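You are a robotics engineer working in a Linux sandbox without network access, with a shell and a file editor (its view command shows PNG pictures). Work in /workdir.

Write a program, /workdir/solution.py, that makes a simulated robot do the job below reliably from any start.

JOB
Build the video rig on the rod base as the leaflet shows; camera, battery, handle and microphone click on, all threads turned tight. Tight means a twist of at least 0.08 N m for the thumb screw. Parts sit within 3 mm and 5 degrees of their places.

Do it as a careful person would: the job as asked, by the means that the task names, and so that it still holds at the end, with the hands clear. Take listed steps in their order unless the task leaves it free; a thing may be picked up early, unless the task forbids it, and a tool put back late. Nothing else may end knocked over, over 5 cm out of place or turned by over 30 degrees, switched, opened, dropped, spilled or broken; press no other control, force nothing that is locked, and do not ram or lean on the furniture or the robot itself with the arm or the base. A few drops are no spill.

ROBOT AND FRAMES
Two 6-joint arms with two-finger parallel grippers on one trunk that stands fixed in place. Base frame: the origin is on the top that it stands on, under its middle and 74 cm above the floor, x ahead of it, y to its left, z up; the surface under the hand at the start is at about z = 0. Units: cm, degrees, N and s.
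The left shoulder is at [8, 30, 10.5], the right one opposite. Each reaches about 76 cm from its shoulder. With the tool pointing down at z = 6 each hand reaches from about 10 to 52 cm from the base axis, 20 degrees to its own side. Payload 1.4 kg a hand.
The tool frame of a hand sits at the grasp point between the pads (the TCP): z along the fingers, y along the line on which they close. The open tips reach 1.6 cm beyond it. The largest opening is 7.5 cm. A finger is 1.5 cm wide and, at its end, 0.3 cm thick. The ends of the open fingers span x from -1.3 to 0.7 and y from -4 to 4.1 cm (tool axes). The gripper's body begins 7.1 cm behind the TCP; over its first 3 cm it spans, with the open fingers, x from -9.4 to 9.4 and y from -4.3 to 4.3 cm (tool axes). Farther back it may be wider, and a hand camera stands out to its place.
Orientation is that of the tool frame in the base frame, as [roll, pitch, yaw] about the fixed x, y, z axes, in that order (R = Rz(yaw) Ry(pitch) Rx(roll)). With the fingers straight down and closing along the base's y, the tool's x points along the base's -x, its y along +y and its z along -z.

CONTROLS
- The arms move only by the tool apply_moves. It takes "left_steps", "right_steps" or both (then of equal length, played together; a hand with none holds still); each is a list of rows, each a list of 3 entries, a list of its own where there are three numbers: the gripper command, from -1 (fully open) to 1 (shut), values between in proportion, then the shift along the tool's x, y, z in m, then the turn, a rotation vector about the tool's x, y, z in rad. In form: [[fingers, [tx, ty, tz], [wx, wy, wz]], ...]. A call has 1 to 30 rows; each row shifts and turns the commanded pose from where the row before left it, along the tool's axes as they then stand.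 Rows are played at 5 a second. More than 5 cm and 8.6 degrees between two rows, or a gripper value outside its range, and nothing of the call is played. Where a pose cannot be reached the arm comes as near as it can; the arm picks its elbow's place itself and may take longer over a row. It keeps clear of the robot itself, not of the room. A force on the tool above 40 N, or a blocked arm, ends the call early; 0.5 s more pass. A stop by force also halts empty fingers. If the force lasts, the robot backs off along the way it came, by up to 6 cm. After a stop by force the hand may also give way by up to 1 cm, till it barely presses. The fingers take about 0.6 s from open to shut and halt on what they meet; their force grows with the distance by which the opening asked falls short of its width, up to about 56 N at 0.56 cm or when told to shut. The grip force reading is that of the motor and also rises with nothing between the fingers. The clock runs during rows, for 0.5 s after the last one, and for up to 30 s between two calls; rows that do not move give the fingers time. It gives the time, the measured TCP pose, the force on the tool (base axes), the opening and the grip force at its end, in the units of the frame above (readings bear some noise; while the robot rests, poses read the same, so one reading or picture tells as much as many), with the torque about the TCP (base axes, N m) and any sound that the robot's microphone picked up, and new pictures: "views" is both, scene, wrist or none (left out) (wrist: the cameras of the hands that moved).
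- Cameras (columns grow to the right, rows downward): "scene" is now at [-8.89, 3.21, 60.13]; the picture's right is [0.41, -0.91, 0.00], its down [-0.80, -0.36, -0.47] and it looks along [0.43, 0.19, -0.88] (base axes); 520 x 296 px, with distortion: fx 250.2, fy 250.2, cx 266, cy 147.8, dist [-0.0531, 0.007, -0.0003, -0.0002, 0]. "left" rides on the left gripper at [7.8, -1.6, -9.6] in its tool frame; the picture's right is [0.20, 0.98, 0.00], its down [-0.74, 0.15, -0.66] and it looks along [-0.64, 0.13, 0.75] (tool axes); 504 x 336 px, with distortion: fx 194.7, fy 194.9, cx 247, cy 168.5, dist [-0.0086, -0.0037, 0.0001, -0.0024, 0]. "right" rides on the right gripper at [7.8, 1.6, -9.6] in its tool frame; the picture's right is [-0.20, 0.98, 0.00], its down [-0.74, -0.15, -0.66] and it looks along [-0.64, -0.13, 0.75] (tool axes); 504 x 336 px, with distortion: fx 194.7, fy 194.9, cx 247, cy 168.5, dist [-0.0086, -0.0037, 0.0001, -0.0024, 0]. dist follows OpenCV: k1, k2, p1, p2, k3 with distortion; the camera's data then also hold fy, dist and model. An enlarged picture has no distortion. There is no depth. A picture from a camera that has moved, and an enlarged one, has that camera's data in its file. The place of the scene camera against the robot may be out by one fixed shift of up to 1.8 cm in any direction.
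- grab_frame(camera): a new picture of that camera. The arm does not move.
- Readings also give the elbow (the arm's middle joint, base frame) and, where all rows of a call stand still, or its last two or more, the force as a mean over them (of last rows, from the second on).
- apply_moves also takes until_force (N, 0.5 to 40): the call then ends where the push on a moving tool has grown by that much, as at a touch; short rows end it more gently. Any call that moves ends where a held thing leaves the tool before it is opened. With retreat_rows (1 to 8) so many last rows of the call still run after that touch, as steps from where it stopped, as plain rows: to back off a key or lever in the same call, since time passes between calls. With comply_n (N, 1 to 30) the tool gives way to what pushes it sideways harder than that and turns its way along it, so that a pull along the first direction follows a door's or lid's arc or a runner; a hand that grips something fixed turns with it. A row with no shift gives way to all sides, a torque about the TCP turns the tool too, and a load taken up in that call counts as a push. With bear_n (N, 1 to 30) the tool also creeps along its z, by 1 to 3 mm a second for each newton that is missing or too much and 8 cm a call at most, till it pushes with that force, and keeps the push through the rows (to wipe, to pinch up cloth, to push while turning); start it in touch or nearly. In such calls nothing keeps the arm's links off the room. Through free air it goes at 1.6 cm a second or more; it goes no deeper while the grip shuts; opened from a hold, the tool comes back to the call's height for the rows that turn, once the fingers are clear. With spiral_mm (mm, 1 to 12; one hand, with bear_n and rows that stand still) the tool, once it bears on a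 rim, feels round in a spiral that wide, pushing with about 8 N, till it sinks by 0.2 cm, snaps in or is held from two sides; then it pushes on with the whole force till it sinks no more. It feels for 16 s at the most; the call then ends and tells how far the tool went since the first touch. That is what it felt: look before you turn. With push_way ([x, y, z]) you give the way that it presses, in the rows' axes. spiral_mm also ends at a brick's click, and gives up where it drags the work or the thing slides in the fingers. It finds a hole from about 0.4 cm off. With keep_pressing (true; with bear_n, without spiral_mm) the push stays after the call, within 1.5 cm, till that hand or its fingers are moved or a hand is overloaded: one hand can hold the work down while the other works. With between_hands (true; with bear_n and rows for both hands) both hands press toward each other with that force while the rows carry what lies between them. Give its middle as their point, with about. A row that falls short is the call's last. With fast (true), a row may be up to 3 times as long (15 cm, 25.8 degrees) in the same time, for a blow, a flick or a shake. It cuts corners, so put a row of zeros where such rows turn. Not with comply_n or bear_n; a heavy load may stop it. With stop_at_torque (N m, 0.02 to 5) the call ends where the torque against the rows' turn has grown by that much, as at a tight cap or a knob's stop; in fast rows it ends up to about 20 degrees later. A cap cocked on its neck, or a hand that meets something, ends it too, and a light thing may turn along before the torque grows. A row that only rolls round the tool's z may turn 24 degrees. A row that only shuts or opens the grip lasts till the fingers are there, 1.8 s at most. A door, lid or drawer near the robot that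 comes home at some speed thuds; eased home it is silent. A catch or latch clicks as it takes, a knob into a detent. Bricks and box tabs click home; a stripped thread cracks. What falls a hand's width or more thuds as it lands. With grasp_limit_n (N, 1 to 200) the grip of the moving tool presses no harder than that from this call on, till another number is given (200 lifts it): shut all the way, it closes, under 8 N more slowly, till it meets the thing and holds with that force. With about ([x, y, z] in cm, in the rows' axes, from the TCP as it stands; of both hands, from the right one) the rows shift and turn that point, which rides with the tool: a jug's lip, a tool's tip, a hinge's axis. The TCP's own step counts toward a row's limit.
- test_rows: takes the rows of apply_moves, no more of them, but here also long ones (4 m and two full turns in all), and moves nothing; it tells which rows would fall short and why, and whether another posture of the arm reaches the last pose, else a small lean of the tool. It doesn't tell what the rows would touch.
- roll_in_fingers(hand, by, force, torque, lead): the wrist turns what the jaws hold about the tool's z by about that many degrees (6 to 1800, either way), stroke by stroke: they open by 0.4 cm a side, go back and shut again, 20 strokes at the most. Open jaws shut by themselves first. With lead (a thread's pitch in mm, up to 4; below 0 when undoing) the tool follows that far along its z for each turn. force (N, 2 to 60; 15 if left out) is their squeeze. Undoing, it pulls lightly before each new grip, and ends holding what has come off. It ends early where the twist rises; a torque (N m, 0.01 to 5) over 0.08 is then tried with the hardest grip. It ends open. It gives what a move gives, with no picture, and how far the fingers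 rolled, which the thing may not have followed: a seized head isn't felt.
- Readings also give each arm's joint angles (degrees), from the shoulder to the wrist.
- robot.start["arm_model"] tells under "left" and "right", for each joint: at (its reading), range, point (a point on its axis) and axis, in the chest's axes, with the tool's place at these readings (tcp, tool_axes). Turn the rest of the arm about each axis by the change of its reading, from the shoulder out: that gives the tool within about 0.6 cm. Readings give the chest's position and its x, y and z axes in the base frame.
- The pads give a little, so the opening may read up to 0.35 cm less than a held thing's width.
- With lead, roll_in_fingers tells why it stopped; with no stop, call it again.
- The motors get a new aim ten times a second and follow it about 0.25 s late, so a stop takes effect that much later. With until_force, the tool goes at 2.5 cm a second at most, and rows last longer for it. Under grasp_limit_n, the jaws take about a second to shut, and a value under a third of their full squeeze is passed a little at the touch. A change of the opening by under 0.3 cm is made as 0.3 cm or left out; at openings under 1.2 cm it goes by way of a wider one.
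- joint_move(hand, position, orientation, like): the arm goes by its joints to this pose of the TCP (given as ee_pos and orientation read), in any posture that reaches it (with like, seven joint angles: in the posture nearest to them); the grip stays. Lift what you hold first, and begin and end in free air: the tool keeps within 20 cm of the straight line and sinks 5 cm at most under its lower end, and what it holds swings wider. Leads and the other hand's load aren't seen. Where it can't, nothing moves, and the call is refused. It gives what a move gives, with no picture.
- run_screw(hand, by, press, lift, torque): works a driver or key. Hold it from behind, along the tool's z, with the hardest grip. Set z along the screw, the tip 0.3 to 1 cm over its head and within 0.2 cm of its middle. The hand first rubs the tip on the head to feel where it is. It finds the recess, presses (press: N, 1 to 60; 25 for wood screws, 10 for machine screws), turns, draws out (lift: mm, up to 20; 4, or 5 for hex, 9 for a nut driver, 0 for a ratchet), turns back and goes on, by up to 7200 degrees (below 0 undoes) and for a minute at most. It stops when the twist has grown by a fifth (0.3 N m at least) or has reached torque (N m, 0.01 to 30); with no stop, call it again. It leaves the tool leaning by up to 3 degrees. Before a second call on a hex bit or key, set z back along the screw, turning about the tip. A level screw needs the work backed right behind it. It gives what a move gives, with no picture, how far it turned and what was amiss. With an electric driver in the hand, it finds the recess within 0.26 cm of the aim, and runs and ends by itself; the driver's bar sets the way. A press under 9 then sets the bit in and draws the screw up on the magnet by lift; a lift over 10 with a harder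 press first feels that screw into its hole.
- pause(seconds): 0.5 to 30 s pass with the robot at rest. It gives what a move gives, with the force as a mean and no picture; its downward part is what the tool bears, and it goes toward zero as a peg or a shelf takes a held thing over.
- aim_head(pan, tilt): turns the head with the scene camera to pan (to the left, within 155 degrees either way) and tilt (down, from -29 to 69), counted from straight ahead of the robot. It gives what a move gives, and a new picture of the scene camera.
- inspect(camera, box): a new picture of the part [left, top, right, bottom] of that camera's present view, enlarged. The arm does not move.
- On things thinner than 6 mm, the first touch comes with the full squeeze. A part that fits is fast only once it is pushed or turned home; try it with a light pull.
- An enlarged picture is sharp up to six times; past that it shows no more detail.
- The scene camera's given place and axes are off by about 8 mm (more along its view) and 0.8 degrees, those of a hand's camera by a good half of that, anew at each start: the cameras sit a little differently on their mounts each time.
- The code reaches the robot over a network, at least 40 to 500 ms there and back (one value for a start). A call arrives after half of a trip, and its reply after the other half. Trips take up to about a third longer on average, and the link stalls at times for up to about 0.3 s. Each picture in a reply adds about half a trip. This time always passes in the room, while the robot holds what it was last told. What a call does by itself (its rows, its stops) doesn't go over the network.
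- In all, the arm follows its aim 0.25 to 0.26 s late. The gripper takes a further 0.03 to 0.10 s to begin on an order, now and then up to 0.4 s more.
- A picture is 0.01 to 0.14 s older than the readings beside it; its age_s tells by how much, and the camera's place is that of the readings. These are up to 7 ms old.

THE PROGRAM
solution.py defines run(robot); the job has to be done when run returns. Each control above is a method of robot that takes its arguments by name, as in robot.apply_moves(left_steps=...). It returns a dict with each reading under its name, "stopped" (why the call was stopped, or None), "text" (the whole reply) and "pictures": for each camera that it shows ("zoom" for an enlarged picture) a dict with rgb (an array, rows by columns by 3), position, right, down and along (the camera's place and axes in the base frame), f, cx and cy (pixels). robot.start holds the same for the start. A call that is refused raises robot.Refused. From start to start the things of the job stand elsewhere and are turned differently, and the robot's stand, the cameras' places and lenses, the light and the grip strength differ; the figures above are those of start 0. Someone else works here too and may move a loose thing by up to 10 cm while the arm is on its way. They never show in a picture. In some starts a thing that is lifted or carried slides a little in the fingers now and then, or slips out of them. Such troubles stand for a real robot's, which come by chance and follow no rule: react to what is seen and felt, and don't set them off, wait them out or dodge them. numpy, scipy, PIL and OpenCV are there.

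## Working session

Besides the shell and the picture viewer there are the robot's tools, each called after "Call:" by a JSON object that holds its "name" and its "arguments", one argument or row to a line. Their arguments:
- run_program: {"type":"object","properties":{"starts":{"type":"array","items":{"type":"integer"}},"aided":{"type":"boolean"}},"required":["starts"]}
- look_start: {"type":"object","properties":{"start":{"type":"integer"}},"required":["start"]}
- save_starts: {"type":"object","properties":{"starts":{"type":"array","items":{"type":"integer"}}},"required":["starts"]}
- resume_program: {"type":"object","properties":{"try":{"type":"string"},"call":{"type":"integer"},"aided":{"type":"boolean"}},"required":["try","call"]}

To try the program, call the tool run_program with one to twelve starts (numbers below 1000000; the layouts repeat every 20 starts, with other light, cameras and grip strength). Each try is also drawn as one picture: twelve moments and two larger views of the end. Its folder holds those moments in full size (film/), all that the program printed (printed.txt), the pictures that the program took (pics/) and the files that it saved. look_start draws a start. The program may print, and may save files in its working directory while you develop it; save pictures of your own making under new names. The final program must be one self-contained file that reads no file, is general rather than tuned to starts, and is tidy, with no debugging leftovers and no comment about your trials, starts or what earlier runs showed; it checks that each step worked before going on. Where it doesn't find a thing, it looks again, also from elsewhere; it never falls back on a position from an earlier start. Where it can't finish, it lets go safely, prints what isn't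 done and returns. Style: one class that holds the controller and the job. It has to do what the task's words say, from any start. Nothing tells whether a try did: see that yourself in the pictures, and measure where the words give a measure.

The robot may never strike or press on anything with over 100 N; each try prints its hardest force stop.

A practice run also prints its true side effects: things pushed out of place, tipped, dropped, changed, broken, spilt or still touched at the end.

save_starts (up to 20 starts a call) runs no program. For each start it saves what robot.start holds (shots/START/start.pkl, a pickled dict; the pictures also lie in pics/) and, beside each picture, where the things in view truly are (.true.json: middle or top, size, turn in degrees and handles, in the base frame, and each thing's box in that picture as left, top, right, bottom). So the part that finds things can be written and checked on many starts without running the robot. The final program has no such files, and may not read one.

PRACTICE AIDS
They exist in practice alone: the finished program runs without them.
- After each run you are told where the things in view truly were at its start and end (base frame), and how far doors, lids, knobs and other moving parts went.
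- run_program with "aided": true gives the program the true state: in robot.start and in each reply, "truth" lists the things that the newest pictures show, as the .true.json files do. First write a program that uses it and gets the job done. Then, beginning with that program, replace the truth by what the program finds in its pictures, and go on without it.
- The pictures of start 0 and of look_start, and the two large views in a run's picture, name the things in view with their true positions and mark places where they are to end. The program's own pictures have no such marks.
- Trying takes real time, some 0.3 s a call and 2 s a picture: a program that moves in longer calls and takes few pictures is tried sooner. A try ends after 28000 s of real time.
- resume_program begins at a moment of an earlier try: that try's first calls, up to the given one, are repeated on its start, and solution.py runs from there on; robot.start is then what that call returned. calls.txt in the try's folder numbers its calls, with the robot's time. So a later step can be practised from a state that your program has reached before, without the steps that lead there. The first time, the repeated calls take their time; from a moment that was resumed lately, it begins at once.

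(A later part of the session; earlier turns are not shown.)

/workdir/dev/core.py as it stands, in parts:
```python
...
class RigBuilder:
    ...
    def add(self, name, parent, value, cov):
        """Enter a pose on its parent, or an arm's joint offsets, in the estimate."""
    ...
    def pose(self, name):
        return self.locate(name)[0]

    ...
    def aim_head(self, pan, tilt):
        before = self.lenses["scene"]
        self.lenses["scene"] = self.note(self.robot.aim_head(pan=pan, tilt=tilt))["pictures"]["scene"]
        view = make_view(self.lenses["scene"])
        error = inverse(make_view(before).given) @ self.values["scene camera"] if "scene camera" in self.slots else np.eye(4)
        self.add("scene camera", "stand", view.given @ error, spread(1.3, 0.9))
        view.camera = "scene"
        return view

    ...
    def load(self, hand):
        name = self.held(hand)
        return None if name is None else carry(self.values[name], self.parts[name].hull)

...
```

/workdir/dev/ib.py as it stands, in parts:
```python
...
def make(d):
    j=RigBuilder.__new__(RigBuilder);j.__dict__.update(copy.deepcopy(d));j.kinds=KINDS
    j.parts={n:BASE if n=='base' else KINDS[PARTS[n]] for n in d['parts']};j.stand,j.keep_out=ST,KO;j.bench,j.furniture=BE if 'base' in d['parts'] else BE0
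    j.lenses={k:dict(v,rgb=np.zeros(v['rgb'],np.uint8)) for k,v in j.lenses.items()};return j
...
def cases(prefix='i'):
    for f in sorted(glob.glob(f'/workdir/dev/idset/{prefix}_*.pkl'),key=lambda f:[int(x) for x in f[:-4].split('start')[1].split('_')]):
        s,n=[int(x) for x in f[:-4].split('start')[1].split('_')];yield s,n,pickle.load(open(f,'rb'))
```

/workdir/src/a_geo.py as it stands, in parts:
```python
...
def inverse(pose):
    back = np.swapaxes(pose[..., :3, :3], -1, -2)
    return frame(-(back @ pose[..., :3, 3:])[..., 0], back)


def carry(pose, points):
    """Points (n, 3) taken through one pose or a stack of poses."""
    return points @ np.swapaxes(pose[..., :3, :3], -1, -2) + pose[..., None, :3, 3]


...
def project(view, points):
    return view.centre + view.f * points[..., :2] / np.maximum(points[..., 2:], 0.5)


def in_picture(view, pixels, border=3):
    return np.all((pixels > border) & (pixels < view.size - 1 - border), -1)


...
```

View /tmp/o.png

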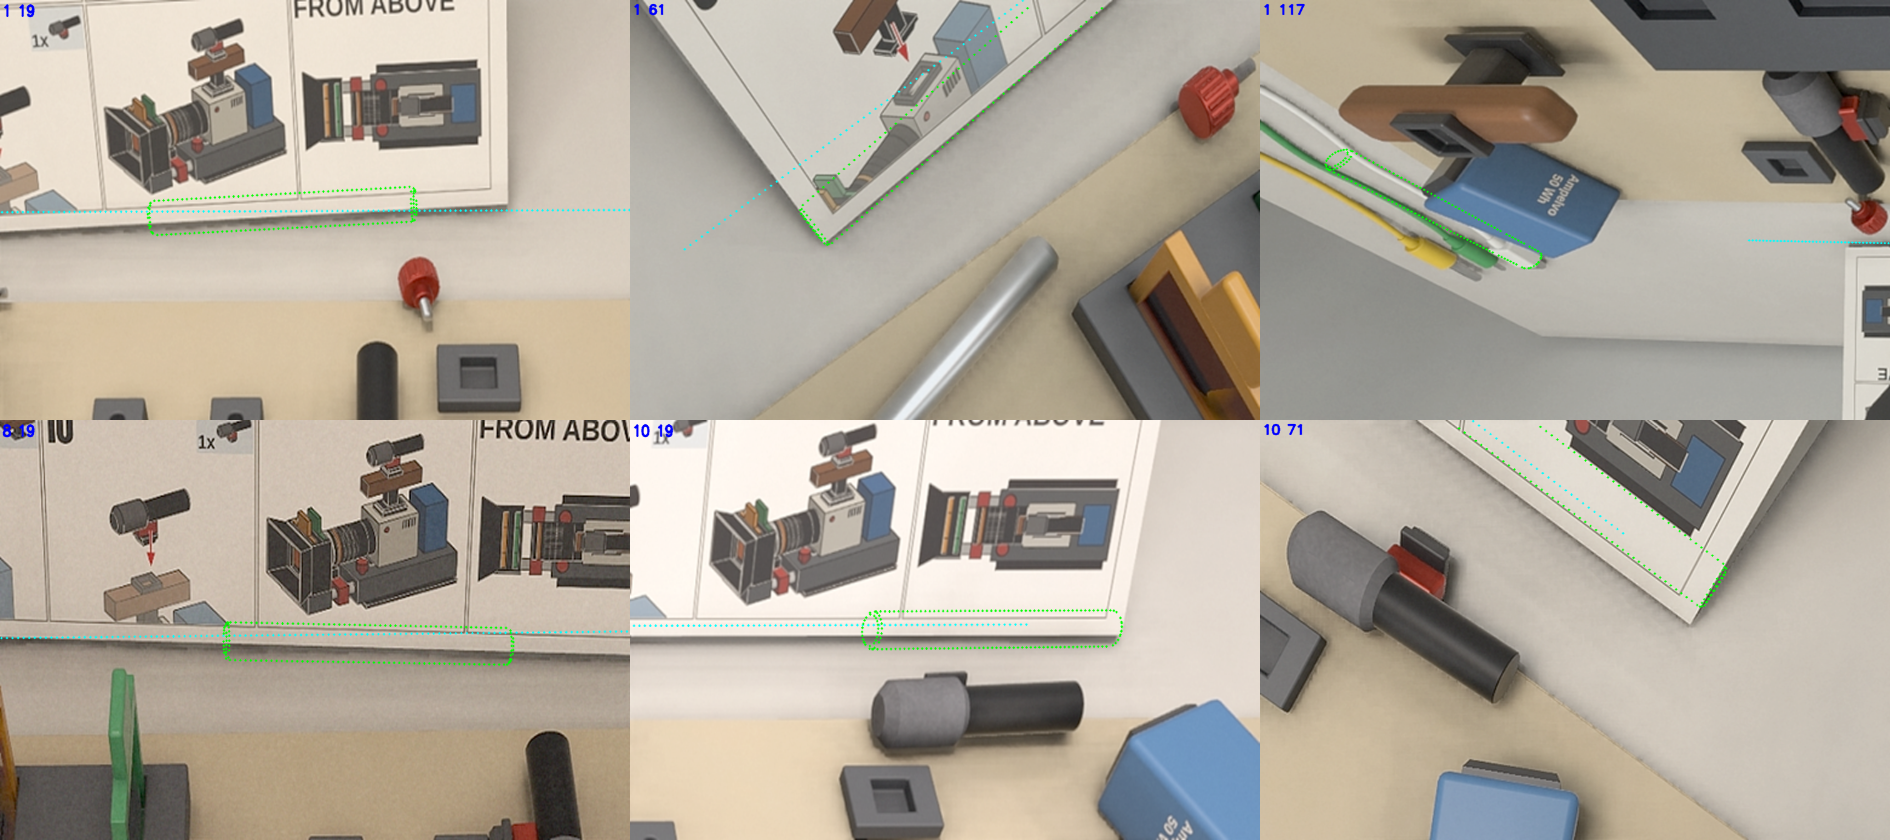

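```bash
cd /workdir/dev; cat > t45.py <<'EOF'
from ib import *
ims=[];seen=set()
for s,n,(st,vs,names) in cases('s'):
    if s in seen: continue
    seen.add(s);j=make(st);eye=j.pose('scene camera');out=0
    ys,xs=np.meshgrid(np.arange(40,-30,-.1),np.arange(33,21,-.1))
    pts=np.stack([xs,ys,0*xs],-1);im=np.zeros(xs.shape+(3,),np.float32)
    for v in map(view,vs):
        px=project(v,carry(inverse(eye),pts.reshape(-1,3))).reshape(xs.shape+(2,)).astype(np.float32)
        ok=in_picture(v,px,1);im[ok]=cv2.remap(v.image,px,None,cv2.INTER_LINEAR)[ok]
    im=im[...,::-1].astype(np.uint8).copy()
    for x in (25,27): im[int((33-x)*10),::4]=(255,0,0)
    for y in range(-20,40,10): im[::4,int((40-y)*10)]=(255,0,0)
    cv2.putText(im,str(s),(3,110),0,.7,(0,0,255),2);ims.append(im)
cv2.imwrite('/tmp/o.png',np.vstack([np.hstack(ims[k:k+2]) for k in range(0,12,2)]))
EOF
python3 t45.py; python3 - <<'EOF'
import json,glob
print({t['name'] for f in glob.glob('/workdir/shots/*/pics/*.true.json') for t in json.load(open(f))['things']})
EOF
```

```text
{'white plug', 'red lead', 'orange filter slide', 'video rig work board', 'blue lead', 'top handle', 'lens support', 'green lead', 'thumb screw', 'red plug', 'green plug', 'rod base', 'rig rod', 'block battery', 'white lead', 'matte box hood', 'green filter slide', 'blue plug', 'yellow lead', 'box camera', 'rig microphone'}
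```

View /tmp/o.png

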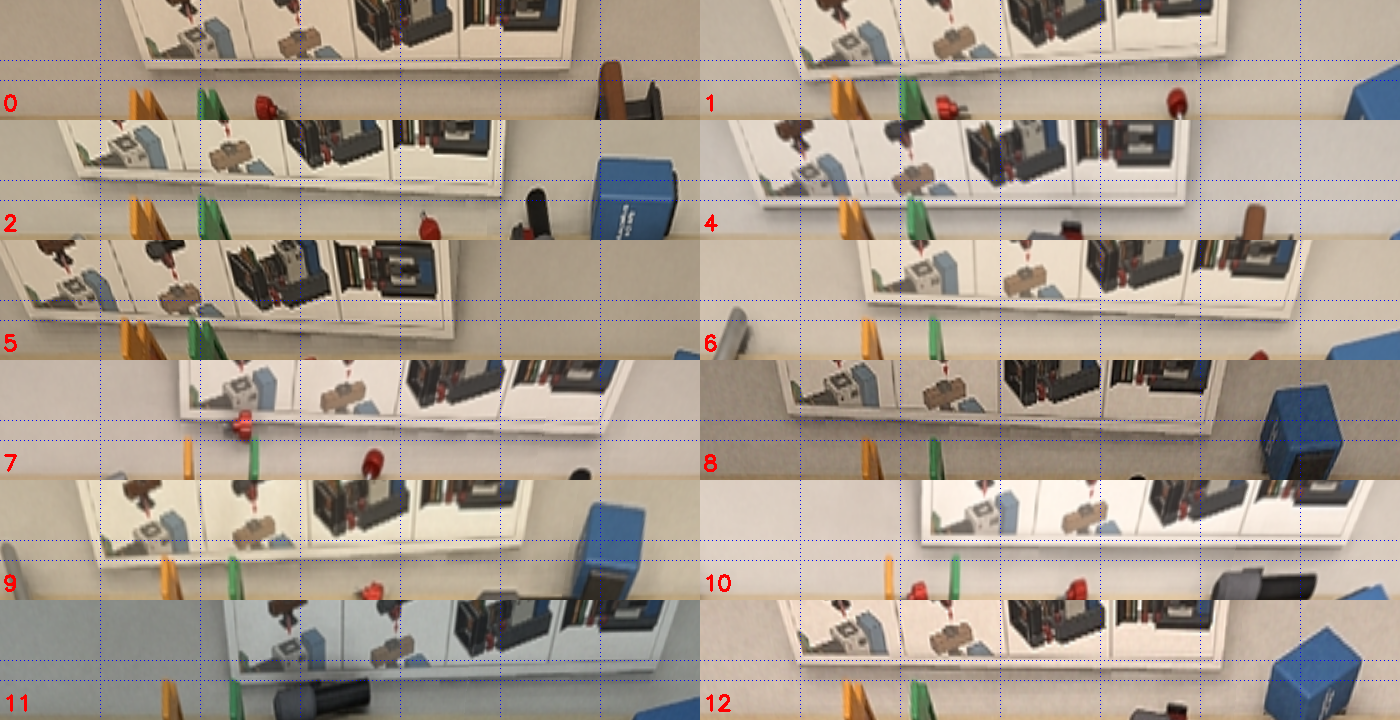

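```bash
cd /workdir; wc -l src/*.py; ls dev | head -100
```

```text
   498 src/a_geo.py
   181 src/b_arm.py
   278 src/c_parts.py
   449 src/d_belief.py
   215 src/e_move.py
   202 src/f_plan.py
   308 src/g_hands.py
   253 src/h_job.py
  2384 total
__pycache__
arm.pkl
boot.py
boot2.py
build.py
core.py
core047.py
db.pkl
dt.sh
e1.py
e2.py
e3.py
e4.py
e5.py
e6.py
ed.py
fin.py
fit.py
geo.py
hooks.py
hooks047.py
hv.pkl
ib.py
idset
k2.py
kin.py
lay.py
lg.sh
mkset.py
models.py
mont.py
ov.py
replay.py
sm.sh
st.py
t10.py
t11.py
t12.py
t13.py
t14.py
t15.py
t16.py
t17.py
t18.py
t19.py
t2.py
t20.py
t21.py
t22.py
t23.py
t24.py
t25.py
t26.py
t27.py
t28.py
t29.py
t3.py
t30.py
t31.py
t32.py
t33.py
t34.py
t35.py
t36.py
t37.py
t38.py
t39.py
t4.py
t40.py
t41.py
t42.py
t43.py
t44.py
t45.py
t5.py
t6.py
t7.py
t8.py
t9.py
viz.py
vset.pkl
vt.py
x1.py
x2.py
x3.py
x4.py
x5.py
```

```bash
cd /workdir; cat src/a_geo.py
```

```text
import contextlib
import itertools
from types import SimpleNamespace

import cv2
import numpy as np
from scipy.linalg import block_diag
from scipy.sparse import csr_matrix
from scipy.sparse.csgraph import dijkstra
from scipy.spatial import ConvexHull
from scipy.spatial.distance import cdist
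from scipy.spatial.transform import Rotation

X, Y, Z = np.eye(3)

# Brightness, redness and blueness (logarithms, with the board as the reference), then their spreads.
PALETTE = {"board": (-0.05, 0.075, -0.19, 0.25, 0.04, 0.06), "table": (0.08, 0, -0.03, 0.08, 0.03, 0.04),
           "white": (0.25, 0, 0, 0.25, 0.04, 0.06), "steel": (-0.2, 0, 0, 0.45, 0.05, 0.07),
           "foam": (-0.7, 0, 0.02, 0.25, 0.05, 0.07),
           "dark": (-1.1, 0, -0.02, 0.4, 0.07, 0.1), "black": (-1.6, 0, 0, 0.5, 0.08, 0.1),
           "red": (-1, 1.05, -0.23, 0.5, 0.3, 0.15), "orange": (-0.5, 0.38, -0.8, 0.45, 0.12, 0.3),
           "green": (-0.8, -0.55, -0.35, 0.45, 0.2, 0.15), "blue": (-0.5, -0.41, 0.35, 0.4, 0.12, 0.12),
           "brown": (-0.7, 0.35, -0.31, 0.35, 0.08, 0.1)}
COLOURS = list(PALETTE)
LOOK_ALIKES = [("white", "steel"), ("foam", "dark", "black", "steel"), ("red", "brown"), ("orange", "brown"),
               ("brown", "red", "orange"), ("green",), ("blue",)]


# ---------------------------------------------------------------- rigid motions

def unit(v):
    return v / (np.linalg.norm(v, axis=-1, keepdims=True) + 1e-12)


def turn(axis, angle):
    """Rotation matrices about a coordinate axis (0, 1 or 2), in radians."""
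    angle = np.asarray(angle, float)
    i, j = (axis + 1) % 3, (axis + 2) % 3
    out = np.zeros(angle.shape + (3, 3))
    out[..., axis, axis] = 1
    out[..., i, i] = out[..., j, j] = np.cos(angle)
    out[..., j, i] = np.sin(angle)
    out[..., i, j] = -np.sin(angle)
    return out


def frame(position=(0, 0, 0), axes=np.eye(3)):
    position, axes = np.asarray(position, float), np.asarray(axes, float)
    out = np.zeros(np.broadcast_shapes(position.shape[:-1], axes.shape[:-2]) + (4, 4))
    out[..., :3, :3], out[..., :3, 3], out[..., 3, 3] = axes, position, 1
    return out


def inverse(pose):
    back = np.swapaxes(pose[..., :3, :3], -1, -2)
    return frame(-(back @ pose[..., :3, 3:])[..., 0], back)


def carry(pose, points):
    """Points (n, 3) taken through one pose or a stack of poses."""
    return points @ np.swapaxes(pose[..., :3, :3], -1, -2) + pose[..., None, :3, 3]


def shifted(pose, by):
    return frame(pose[..., :3, 3] + by, pose[..., :3, :3])


def from_twist(twist):
    return frame(twist[..., :3], Rotation.from_rotvec(twist[..., 3:]).as_matrix())


def to_twist(pose):
    return np.concatenate([pose[..., :3, 3], Rotation.from_matrix(pose[..., :3, :3]).as_rotvec()], -1)


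def apart(a, b):
    """The distance in cm and the angle in degrees between poses."""
    cosine = (np.sum(a[..., :3, :3] * b[..., :3, :3], (-1, -2)) - 1) / 2
    return np.linalg.norm(a[..., :3, 3] - b[..., :3, 3], axis=-1), np.degrees(np.arccos(np.clip(cosine, -1, 1)))


def adjoint(pose):
    out = np.zeros((6, 6))
    out[:3, :3] = out[3:, 3:] = pose[:3, :3]
    out[:3, 3:] = np.cross(pose[:3, 3], pose[:3, :3], axis=0)
    return out


def spread(shift, degrees):
    """Covariance of a pose from standard deviations in cm and degrees."""
    return np.diag(np.r_[np.broadcast_to(shift, 3), np.radians(np.broadcast_to(degrees, 3))] ** 2)


# ---------------------------------------------------------------- shapes

def solid(points, colour, rounding=0.0, rings=()):
    """A convex solid, grown by a rounding radius, with the rims of its holes as rings."""
    points = np.asarray(points, float)
    hull = ConvexHull(points)
    normals = hull.equations[:, :3]
    edges = []
    for face, (corners, others) in enumerate(zip(hull.simplices, hull.neighbors)):
        for k, other in enumerate(others):
            bend = normals[face] @ normals[other]
            if other > face and bend < 0.9999:
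                a, b = points[np.delete(corners, k)]
                edges.append((a, b, normals[face], normals[other], bend < 0.8 and rounding < 0.3, rounding))
    for ring, normal in rings:
        edges += [(a, b, normal, normal, True, 0.0) for a, b in zip(ring, np.roll(ring, -1, 0))]
    planes = hull.equations[np.unique(hull.equations.round(4) + 0.0, axis=0, return_index=True)[1]]
    middle = (points.min(0) + points.max(0)) / 2
    return SimpleNamespace(points=points, colour=colour, rounding=rounding, edges=edges,
                           faces=points[hull.simplices], face_normals=normals,
                           normals=planes[:, :3], offsets=rounding - planes[:, 3], middle=middle,
                           half=np.ptp(points, axis=0) / 2 + rounding,
                           radius=np.linalg.norm(points - middle, axis=1).max() + rounding)


def corners(xs, ys, zs):
    return np.array(list(itertools.product(*[np.atleast_1d(s) for s in (xs, ys, zs)])), float)


def both(half, middle=0.0):
    return middle - half, middle + half


def box(xs, ys, zs, colour, rounding=0.0, rings=()):
    inner = [(low + rounding, high - rounding) for low, high in (xs, ys, zs)]
    return solid(corners(*inner), colour, rounding, rings)


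def circle(middle, radius, axis, sides=24):
    angle = (np.arange(sides) + 0.5) * 2 * np.pi / sides
    u, v = np.eye(3)[(axis + 1) % 3], np.eye(3)[(axis + 2) % 3]
    return np.asarray(middle) + 1.003 * radius * (np.outer(np.cos(angle), u) + np.outer(np.sin(angle), v))


def drum(axis, profile, colour, middle=(0, 0, 0), rings=()):
    """A solid of revolution from (place along the axis, radius) pairs."""
    points = [circle(np.array(middle) + along * np.eye(3)[axis], radius, axis) for along, radius in profile]
    return solid(np.vstack(points), colour, 0.0, rings)


def rectangle(xs, ys, z):
    return corners(xs, ys, z)[[0, 1, 3, 2]]


def foot(half_x, ys, top, colour, depth=0.6, chamfer=0.3):
    """The chamfered plug under a part that clicks on."""
    tip = corners(both(half_x - chamfer), (ys[0] + chamfer, ys[1] - chamfer), top - depth)
    return solid(np.vstack([corners(both(half_x), ys, (top - depth + chamfer, top)), tip]), colour)


def shape(solids, step=0.25):
    """Solids joined to one rigid shape, with their edges cut into short pieces."""
    rows = []
    for owner, part in enumerate(solids):
        for a, b, left, right, crease, rounding in part.edges:
            length = np.linalg.norm(b - a)
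            count = max(1, round(length / max(step, length / 60)))
            for share in (np.arange(count) + 0.5) / count:
                rows.append(np.r_[a + share * (b - a), (b - a) / length, left, right,
                                  crease, rounding, length / count, owner])
    rows = np.array(rows)
    points = np.vstack([part.points for part in solids])
    middle = (points.min(0) + points.max(0)) / 2
    return SimpleNamespace(solids=solids, points=points, middle=middle, skin=skin(solids), templates={},
                           radius=max(np.linalg.norm(s.points - middle, axis=1).max() + s.rounding for s in solids),
                           at=rows[:, :3], along=rows[:, 3:6], left=rows[:, 6:9], right=rows[:, 9:12],
                           crease=rows[:, 12] > 0, rounding=rows[:, 13], length=rows[:, 14],
                           owner=rows[:, 15].astype(int))


def skin(solids, count=500):
    """Points spread over the surface of solids, with their normals and colours."""
    faces = np.vstack([part.faces + part.rounding * part.face_normals[:, None] for part in solids])
    normals = np.vstack([part.face_normals for part in solids])
    owner = np.concatenate([np.full(len(part.faces), k) for k, part in enumerate(solids)])
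    area = np.linalg.norm(np.cross(faces[:, 1] - faces[:, 0], faces[:, 2] - faces[:, 0]), axis=1)
    weight = np.cumsum(area / np.sqrt(np.bincount(owner, area))[owner])
    face = np.searchsorted(weight, (np.arange(count) + 0.5) / count * weight[-1])
    mix = np.random.default_rng(0).dirichlet(np.ones(3), count)
    return SimpleNamespace(at=np.einsum("ij,ijk->ik", mix, faces[face]), normal=normals[face], owner=owner[face],
                           colour=np.array([COLOURS.index(part.colour) for part in solids])[owner[face]])


def facing(model, eye):
    """The surface points of a model that show well from the eye."""
    spots = select(model.skin, np.sum(unit(eye - model.skin.at) * model.skin.normal, 1) > 0.35)
    return select(spots, ~hidden(model, eye, spots.at, spots.owner, 0.0))


def hidden(model, eye, points, owner=None, margin=-0.03):
    """Which points the model hides from the eye, all in the model's frame."""
    out = np.zeros(len(points), bool)
    rays = points - eye
    reach = np.linalg.norm(rays, axis=1)
    for index, part in enumerate(model.solids):
        to_middle = part.middle - eye
        ahead = np.clip(rays @ to_middle / reach, 0, reach)
        near = to_middle @ to_middle - 2 * ahead * (rays @ to_middle) / reach + ahead ** 2
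        near = (near < (part.radius + margin) ** 2) & ~out
        if owner is not None:
            near &= owner != index
        if not near.any():
            continue
        slope = rays[near] @ part.normals.T
        slope[np.abs(slope) < 1e-9] = 1e-9
        cross = (part.offsets + margin - part.normals @ eye) / slope
        enter = np.where(slope < 0, cross, 0).max(1)
        out[near] = enter < np.where(slope > 0, cross, 1).min(1).clip(max=1)
    return out


def gaps(model, points, radii, cap):
    """The room between balls and a model, in the model's frame, up to a cap."""
    out = np.full(len(points), float(cap))
    for part in model.solids:
        room = np.linalg.norm(np.maximum(np.abs(points - part.middle) - part.half, 0), axis=1) - radii
        near = np.flatnonzero(room < cap)
        sunk = (points[near] @ part.normals.T - part.offsets).max(1)
        out[near] = np.minimum(out[near], np.where(sunk > 0, np.maximum(room[near], sunk - radii[near]),
                                                   sunk - radii[near]))
    return out


def outline(model, eye):
    """The edge pieces of a model that show from the eye: points, directions and outward sides."""
    to_eye = eye - model.at
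    left = np.einsum("ij,ij->i", to_eye, model.left) > model.rounding
    right = np.einsum("ij,ij->i", to_eye, model.right) > model.rounding
    rim = left != right
    keep = np.flatnonzero(rim | (model.crease & left))
    rim, mean = rim[keep], unit(model.left[keep] + model.right[keep])
    side = unit(np.cross(model.along[keep], to_eye[keep]))
    side *= np.where(np.einsum("ij,ij->i", side, mean) < 0, -1, 1)[:, None]
    points = model.at[keep] + model.rounding[keep, None] * np.where(rim[:, None], side, mean)
    seen = ~hidden(model, eye, points, model.owner[keep])
    keep = keep[seen]
    return SimpleNamespace(at=points[seen], along=model.along[keep], side=side[seen], rim=rim[seen],
                           length=model.length[keep], owner=model.owner[keep])


def select(record, keep):
    return SimpleNamespace(**{key: value[keep] for key, value in vars(record).items()})


# ---------------------------------------------------------------- pictures

def make_view(picture):
    """A picture without lens distortion, with its camera's given pose."""
    rgb, f = np.asarray(picture["rgb"], np.uint8), float(picture["f"])
    centre = np.array([picture["cx"], picture["cy"]], float) - 0.5
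    if picture.get("dist") is not None:
        lens = np.array([[f, 0, centre[0]], [0, picture.get("fy", f), centre[1]], [0, 0, 1]])
        plain = np.array([[f, 0, centre[0]], [0, f, centre[1]], [0, 0, 1]])
        grid = cv2.initUndistortRectifyMap(lens, np.asarray(picture["dist"], float), None, plain,
                                           rgb.shape[1::-1], cv2.CV_32FC1)
        rgb = cv2.remap(rgb, *grid, cv2.INTER_CUBIC, borderMode=cv2.BORDER_REPLICATE)
    axes = np.array([picture["right"], picture["down"], picture["along"]], float).T
    return SimpleNamespace(image=rgb.astype(np.float32), f=f, centre=centre, size=np.array(rgb.shape[1::-1]),
                           given=frame(picture["position"], Rotation.from_matrix(axes).as_matrix()),
                           edge_maps=None, colours=None)


def project(view, points):
    return view.centre + view.f * points[..., :2] / np.maximum(points[..., 2:], 0.5)


def in_picture(view, pixels, border=3):
    return np.all((pixels > border) & (pixels < view.size - 1 - border), -1)


def edge_maps(view):
    """For eight edge directions, each pixel's distance to the nearest such edge."""
    if view.edge_maps is None:
        soft = cv2.GaussianBlur(np.log(view.image + 25), (0, 0), 1.0)
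        soft = np.dstack([soft, 2 * (soft[..., 0] - soft[..., 2])])
        dx, dy = (cv2.Sobel(soft, cv2.CV_32F, *order) / 8 for order in ((1, 0), (0, 1)))
        best = (dx ** 2 + dy ** 2).argmax(2)[..., None]
        dx, dy = (np.take_along_axis(d, best, 2)[..., 0] for d in (dx, dy))
        edges = cv2.Canny((dx * 1000).astype(np.int16), (dy * 1000).astype(np.int16), 22, 45, L2gradient=True) > 0
        angle = np.arctan2(dy, dx) * 8 / np.pi
        view.edge_maps = np.stack([cv2.distanceTransform(
            np.uint8(~(edges & (np.abs((angle - k + 4) % 8 - 4) < 1))), cv2.DIST_L2, 3) for k in range(8)])
    return view.edge_maps


def pieces_in_view(view, model, pose, blocked=None, most=400):
    """Visible edge pieces of a model at a pose in the camera's frame, evenly thinned."""
    pieces = outline(model, inverse(pose)[:3, 3])
    points = carry(pose, pieces.at)
    pieces.pixel = project(view, points)
    run = project(view, points + 0.01 * pieces.along @ pose[:3, :3].T) - pieces.pixel
    out = project(view, points + 0.01 * pieces.side @ pose[:3, :3].T) - pieces.pixel
    normal = unit(run[:, ::-1] * [1, -1])
    pieces.normal = normal * np.where(np.sum(normal * out, 1) < 0, -1, 1)[:, None]
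    pieces.span = np.linalg.norm(run, axis=1) * 100 * pieces.length
    pieces.depth = points[:, 2]
    pieces.shiny = pieces.rim & np.array([part.colour == "steel" for part in model.solids])[pieces.owner]
    keep = in_picture(view, pieces.pixel) & (pieces.depth > 3)
    if blocked is not None and keep.any():
        keep[keep] = ~blocked(points[keep])
    pieces = select(pieces, keep)
    if len(pieces.span):
        total = np.cumsum(pieces.span)
        marks = np.arange(total[0] / 2, total[-1], max(3, total[-1] / most))
        pieces = select(pieces, np.unique(np.searchsorted(total, marks)))
        pieces.span = np.full(len(pieces.at), total[-1] / len(pieces.at))
    return pieces


def edge_candidates(view, pieces, reach):
    """Places and contrasts of the edges met along each piece's normal; on steel, a highlight's rim counts little."""
    steps = np.arange(-reach - 2, reach + 2.5, 1.0)
    along = pieces.normal[:, ::-1] * [1, -1]
    profile = 0
    for aside in (-2, -1, 0, 1, 2):
        at = (pieces.pixel + aside * along)[:, None] + steps[:, None] * pieces.normal[:, None]
        profile = profile + cv2.remap(view.image, at.astype(np.float32), None, cv2.INTER_LINEAR,
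                                      borderMode=cv2.BORDER_REPLICATE) / 5
    change, level = profile[:, 2:] - profile[:, :-2], profile[:, 2:] + profile[:, :-2] + 50
    light = level * change.sum(2, keepdims=True) / level.sum(2, keepdims=True)
    change = np.where(pieces.shiny[:, None, None], 4 * (change - light) + np.maximum(light, 0.45 * light), change)
    slope = np.linalg.norm(change, axis=2)
    contrast = np.linalg.norm(change / level, axis=2)[:, 1:-1]
    before, here, after = slope[:, :-2], slope[:, 1:-1], slope[:, 2:]
    peak = (here > before) & (here >= after)
    place = steps[2:-2] + np.where(peak, 0.5 * (after - before) / np.maximum(2 * here - before - after, 1e-6), 0)
    return place, peak * np.clip((contrast - 0.025) / 0.15, 0, 1)


def pixel_rates(view, pose, pieces):
    """How far each piece moves along its normal for a twist of the model in its own frame."""
    points = carry(pose, pieces.at)
    slant = np.sum(pieces.normal * points[:, :2], 1) / points[:, 2]
    rate = (np.c_[pieces.normal, -slant] * (view.f / points[:, 2:])) @ pose[:3, :3]
    return np.c_[rate, np.cross(pieces.at, rate)]


def mirage_rates(view, pieces):
    """How far reflections may seem to move either long side of a steel rod, at its one end and at the other."""
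    long = pieces.shiny & (np.abs(pieces.along[:, 1]) > 0.99)
    first = pieces.normal @ pieces.normal[long.argmax()] > 0
    rates = np.c_[first, ~first][:, :, None] * (0.5 + np.outer(pieces.at[:, 1], (1, -1)) / 14)[:, None]
    return rates.reshape(-1, 4) * (0.07 * long * view.f / pieces.depth)[:, None]


def coarse_search(view, pieces, pose, cov, rng):
    """The twist, drawn from the prior, that best lays the pieces on the picture's edges."""
    pieces = select(pieces, np.linspace(0, len(pieces.at) - 1, min(120, len(pieces.at))).astype(int))
    maps = edge_maps(view)
    kind = np.round(np.arctan2(pieces.normal[:, 1], pieces.normal[:, 0]) * 8 / np.pi).astype(int) % 8
    values, vectors = np.linalg.eigh(cov)
    root = vectors * np.sqrt(values.clip(0))
    rates = pixel_rates(view, pose, pieces) @ root
    width = np.sqrt(np.mean(np.sum(rates ** 2, 1)))
    draws = np.vstack([np.zeros(6), 1.3 * rng.standard_normal((1500, 6))])
    for scale in (0.35, 0.22, 0.13, 0.08, 0.05):
        pixels = project(view, carry(pose @ from_twist(draws @ root.T), pieces.at))
        column, row = np.moveaxis(np.clip(pixels + 0.5, 0, view.size - 1).astype(int), -1, 0)
        blur = max(1.5, scale * width)
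        score = np.mean(1 / (1 + (maps[kind, row, column] / blur) ** 2), 1) - 0.004 * np.sum(draws ** 2, 1)
        best = draws[np.argsort(-score)[:25]]
        draws = np.vstack([best, np.repeat(best, 24, 0) + 1.3 * scale * rng.standard_normal((600, 6))])
    return root @ best[0]


def track(view, model, pose, cov, rng, blocked=None):
    """Fit a model to a picture from a prior pose in the camera's frame, with random draws around it if rng is given.

    Gives the pose, the picture's information about it, and the share of edges that were found.
    """
    pieces = pieces_in_view(view, model, pose, blocked)
    if len(pieces.at) < 12:
        return None
    rates = pixel_rates(view, pose, pieces)
    width = np.sqrt(np.mean(np.sum(rates @ cov * rates, 1)))
    twist = coarse_search(view, pieces, pose, cov, rng) if rng and width > 2.5 else np.zeros(6)
    prior, step = block_diag(np.linalg.inv(cov + 1e-10 * np.eye(6)), np.eye(4)), np.zeros(10)
    for blurs in ((np.clip(0.25 * width, 3, 6), 3, 2.2), (2.2, 1.5, 1.1), (1.1, 0.8, 0.8)):
        now = pose @ from_twist(twist)
        pieces = pieces_in_view(view, model, now, blocked)
        if len(pieces.at) < 12:
            return None
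        place, contrast = edge_candidates(view, pieces, int(2.5 * blurs[0]) + 3)
        rates = np.c_[pixel_rates(view, now, pieces), mirage_rates(view, pieces)]
        slack = 0.02 * view.f / pieces.depth
        noise = (0.4 ** 2 + slack ** 2) * max(1.0, len(slack) / 25)
        step[:6] = 0
        for blur in np.repeat(blurs, 2):
            miss = place - (rates @ step)[:, None]
            chance = contrast * np.exp(-0.5 * miss ** 2 / (blur ** 2 + slack ** 2)[:, None])
            total = chance.sum(1)
            found = total / (total + 0.12)
            error = np.sum(chance * place, 1) / (total + 1e-9)
            weighted = rates.T * (found / noise)
            info, pull = weighted @ rates, weighted @ error
            step = np.linalg.solve(info + prior, pull - prior[:, :6] @ twist)
        twist = to_twist(from_twist(twist) @ from_twist(step[:6]))
    kept = np.c_[np.eye(6), -info[:6, 6:] @ np.linalg.inv(info[6:, 6:] + np.eye(4))]
    info = kept @ info[:, :6]
    return SimpleNamespace(pose=pose @ from_twist(twist), twist=twist, info=info, pull=kept @ pull - info @ step[:6],
                           share=float(np.mean(found) / 0.85), count=len(found),
                           support=float(np.sum((found - 0.4) * pieces.span * np.where(pieces.rim, 1, 0.3))),
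                           surprise=float(twist @ prior[:6, :6] @ twist + step[6:] @ step[6:]), pieces=pieces, found=found)


def colour_maps(view):
    """For each colour of the palette, how well each pixel matches it."""
    if view.colours is None:
        level = np.log(cv2.GaussianBlur(view.image, (0, 0), 0.7) / view.board + 0.06) - np.log(1.06)
        level = np.stack([level.mean(2), level[..., 0] - level[..., 1] + 0.075, level[..., 2] - level[..., 1] - 0.19])
        table = np.float32(list(PALETTE.values()))[..., None, None]
        near = np.stack([(1 + np.sum(((level - row[:3]) / row[3:]) ** 2, 0) / 6) ** -3 for row in table])
        behind = near[0] + 0.04 + np.multiply.outer(np.float32([2 * (name != "white") for name in PALETTE]), near[1])
        view.colours = np.ascontiguousarray(near / (near + behind), np.float32)
    return view.colours


def look_up(view, maps, kinds, points):
    column, row = np.moveaxis(np.clip(project(view, points) + 0.5, 0, view.size - 1).astype(int), -1, 0)
    return maps[kinds, row, column]


def near_side(view, model, pose, blocked):
    """The colours and places of the points on a model's near side, and which of them a picture shows."""
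    spots = facing(model, inverse(pose)[:3, 3])
    points = carry(pose, spots.at)
    return spots.colour, points, in_picture(view, project(view, points)) & ~blocked(points)


def colour_match(view, model, pose, blocked):
    """How well the picture shows the model's colours at a pose in the camera's frame."""
    colours, points, shown = near_side(view, model, pose, blocked)
    return float(look_up(view, colour_maps(view), colours[shown], points[shown]).mean()) if shown.any() else 0.0


def thinned(record, count, weight=None):
    total = np.cumsum(np.ones(len(record.at)) if weight is None else weight)
    return select(record, np.searchsorted(total, (np.arange(count) + 0.5) / count * total[-1]))


def template(model, eye):
    """Some edge pieces and surface points that show from about this eye."""
    key = tuple(np.round(8 * unit(eye - model.middle))) + (round(2 * np.log(np.linalg.norm(eye - model.middle))),)
    if key not in model.templates:
        pieces = outline(model, eye)
        model.templates[key] = thinned(pieces, 60, pieces.length), thinned(facing(model, eye), 50)
    return model.templates[key]


def lowest(model, axes):
    return min((part.points @ axes[2]).min() - part.rounding for part in model.solids)


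def guesses(view, camera, model, key, rests, spots, floor, count):
    """The best resting poses of a model whose key solid lies over one of the spots (n, 2).

    camera is the camera's pose and floor gives the height of the surface under spots.
    """
    back, edges, colours = inverse(camera), edge_maps(view), colour_maps(view)
    anchor, found = model.solids[key].middle, []
    for down in rests:
        tipped = Rotation.align_vectors([-Z], [down])[0].as_matrix()
        places = np.c_[spots, floor(spots) + anchor @ tipped[2] - lowest(model, tipped)]
        seen = carry(back, places)
        near = cv2.dilate(colours[COLOURS.index(model.solids[key].colour)], np.ones((3, 3)),
                          iterations=max(1, int(0.3 * view.f / np.median(seen[:, 2]))))
        likely = look_up(view, near[None], 0, seen) > 0.65
        places = places[likely & in_picture(view, project(view, seen))]
        cells = np.unique(np.floor(places[:, :2] / 10), axis=0, return_inverse=True)[1].ravel()
        for cell in np.unique(cells):
            here = places[cells == cell]
            middle, seen = here.mean(0), carry(back, here)[:, None]
            blur = max(1.5, 0.25 * view.f / seen[:, 0, 2].mean())
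            for yaw in np.linspace(0, 2 * np.pi, int(np.clip(7 * model.radius, 20, 48)), endpoint=False):
                axes = turn(2, yaw) @ tipped
                pieces, patches = template(model, anchor + (camera[:3, 3] - middle) @ axes)
                into = (back[:3, :3] @ axes).T
                points = (pieces.at - anchor) @ into
                run = np.subtract(*project(view, seen.mean(0) + [points + 0.01 * pieces.along @ into, points]))
                kinds = np.round(np.arctan2(run[:, 0], -run[:, 1]) * 8 / np.pi).astype(int) % 8
                score = (np.mean(1 / (1 + (look_up(view, edges, kinds, seen + points) / blur) ** 2), 1)
                         * look_up(view, colours, patches.colour, seen + (patches.at - anchor) @ into).mean(1))
                found.append((score.max(), frame(here[score.argmax()] - axes @ anchor, axes)))
    best = []
    for score, pose in sorted(found, key=lambda entry: -entry[0]):
        if len(best) < count and all(np.linalg.norm(carry(pose, model.points) - carry(other, model.points), axis=1).max()
                                     > 0.5 * model.radius for _, other in best):
            best.append((score, pose))
    return best


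def about_middle(model, pose, shift, degrees):
    """Covariance of a model's own twist from spreads along and about the world's axes at its middle."""
    change = adjoint(frame(model.middle, pose[:3, :3].T))
    return change @ spread(shift, degrees) @ change.T
```

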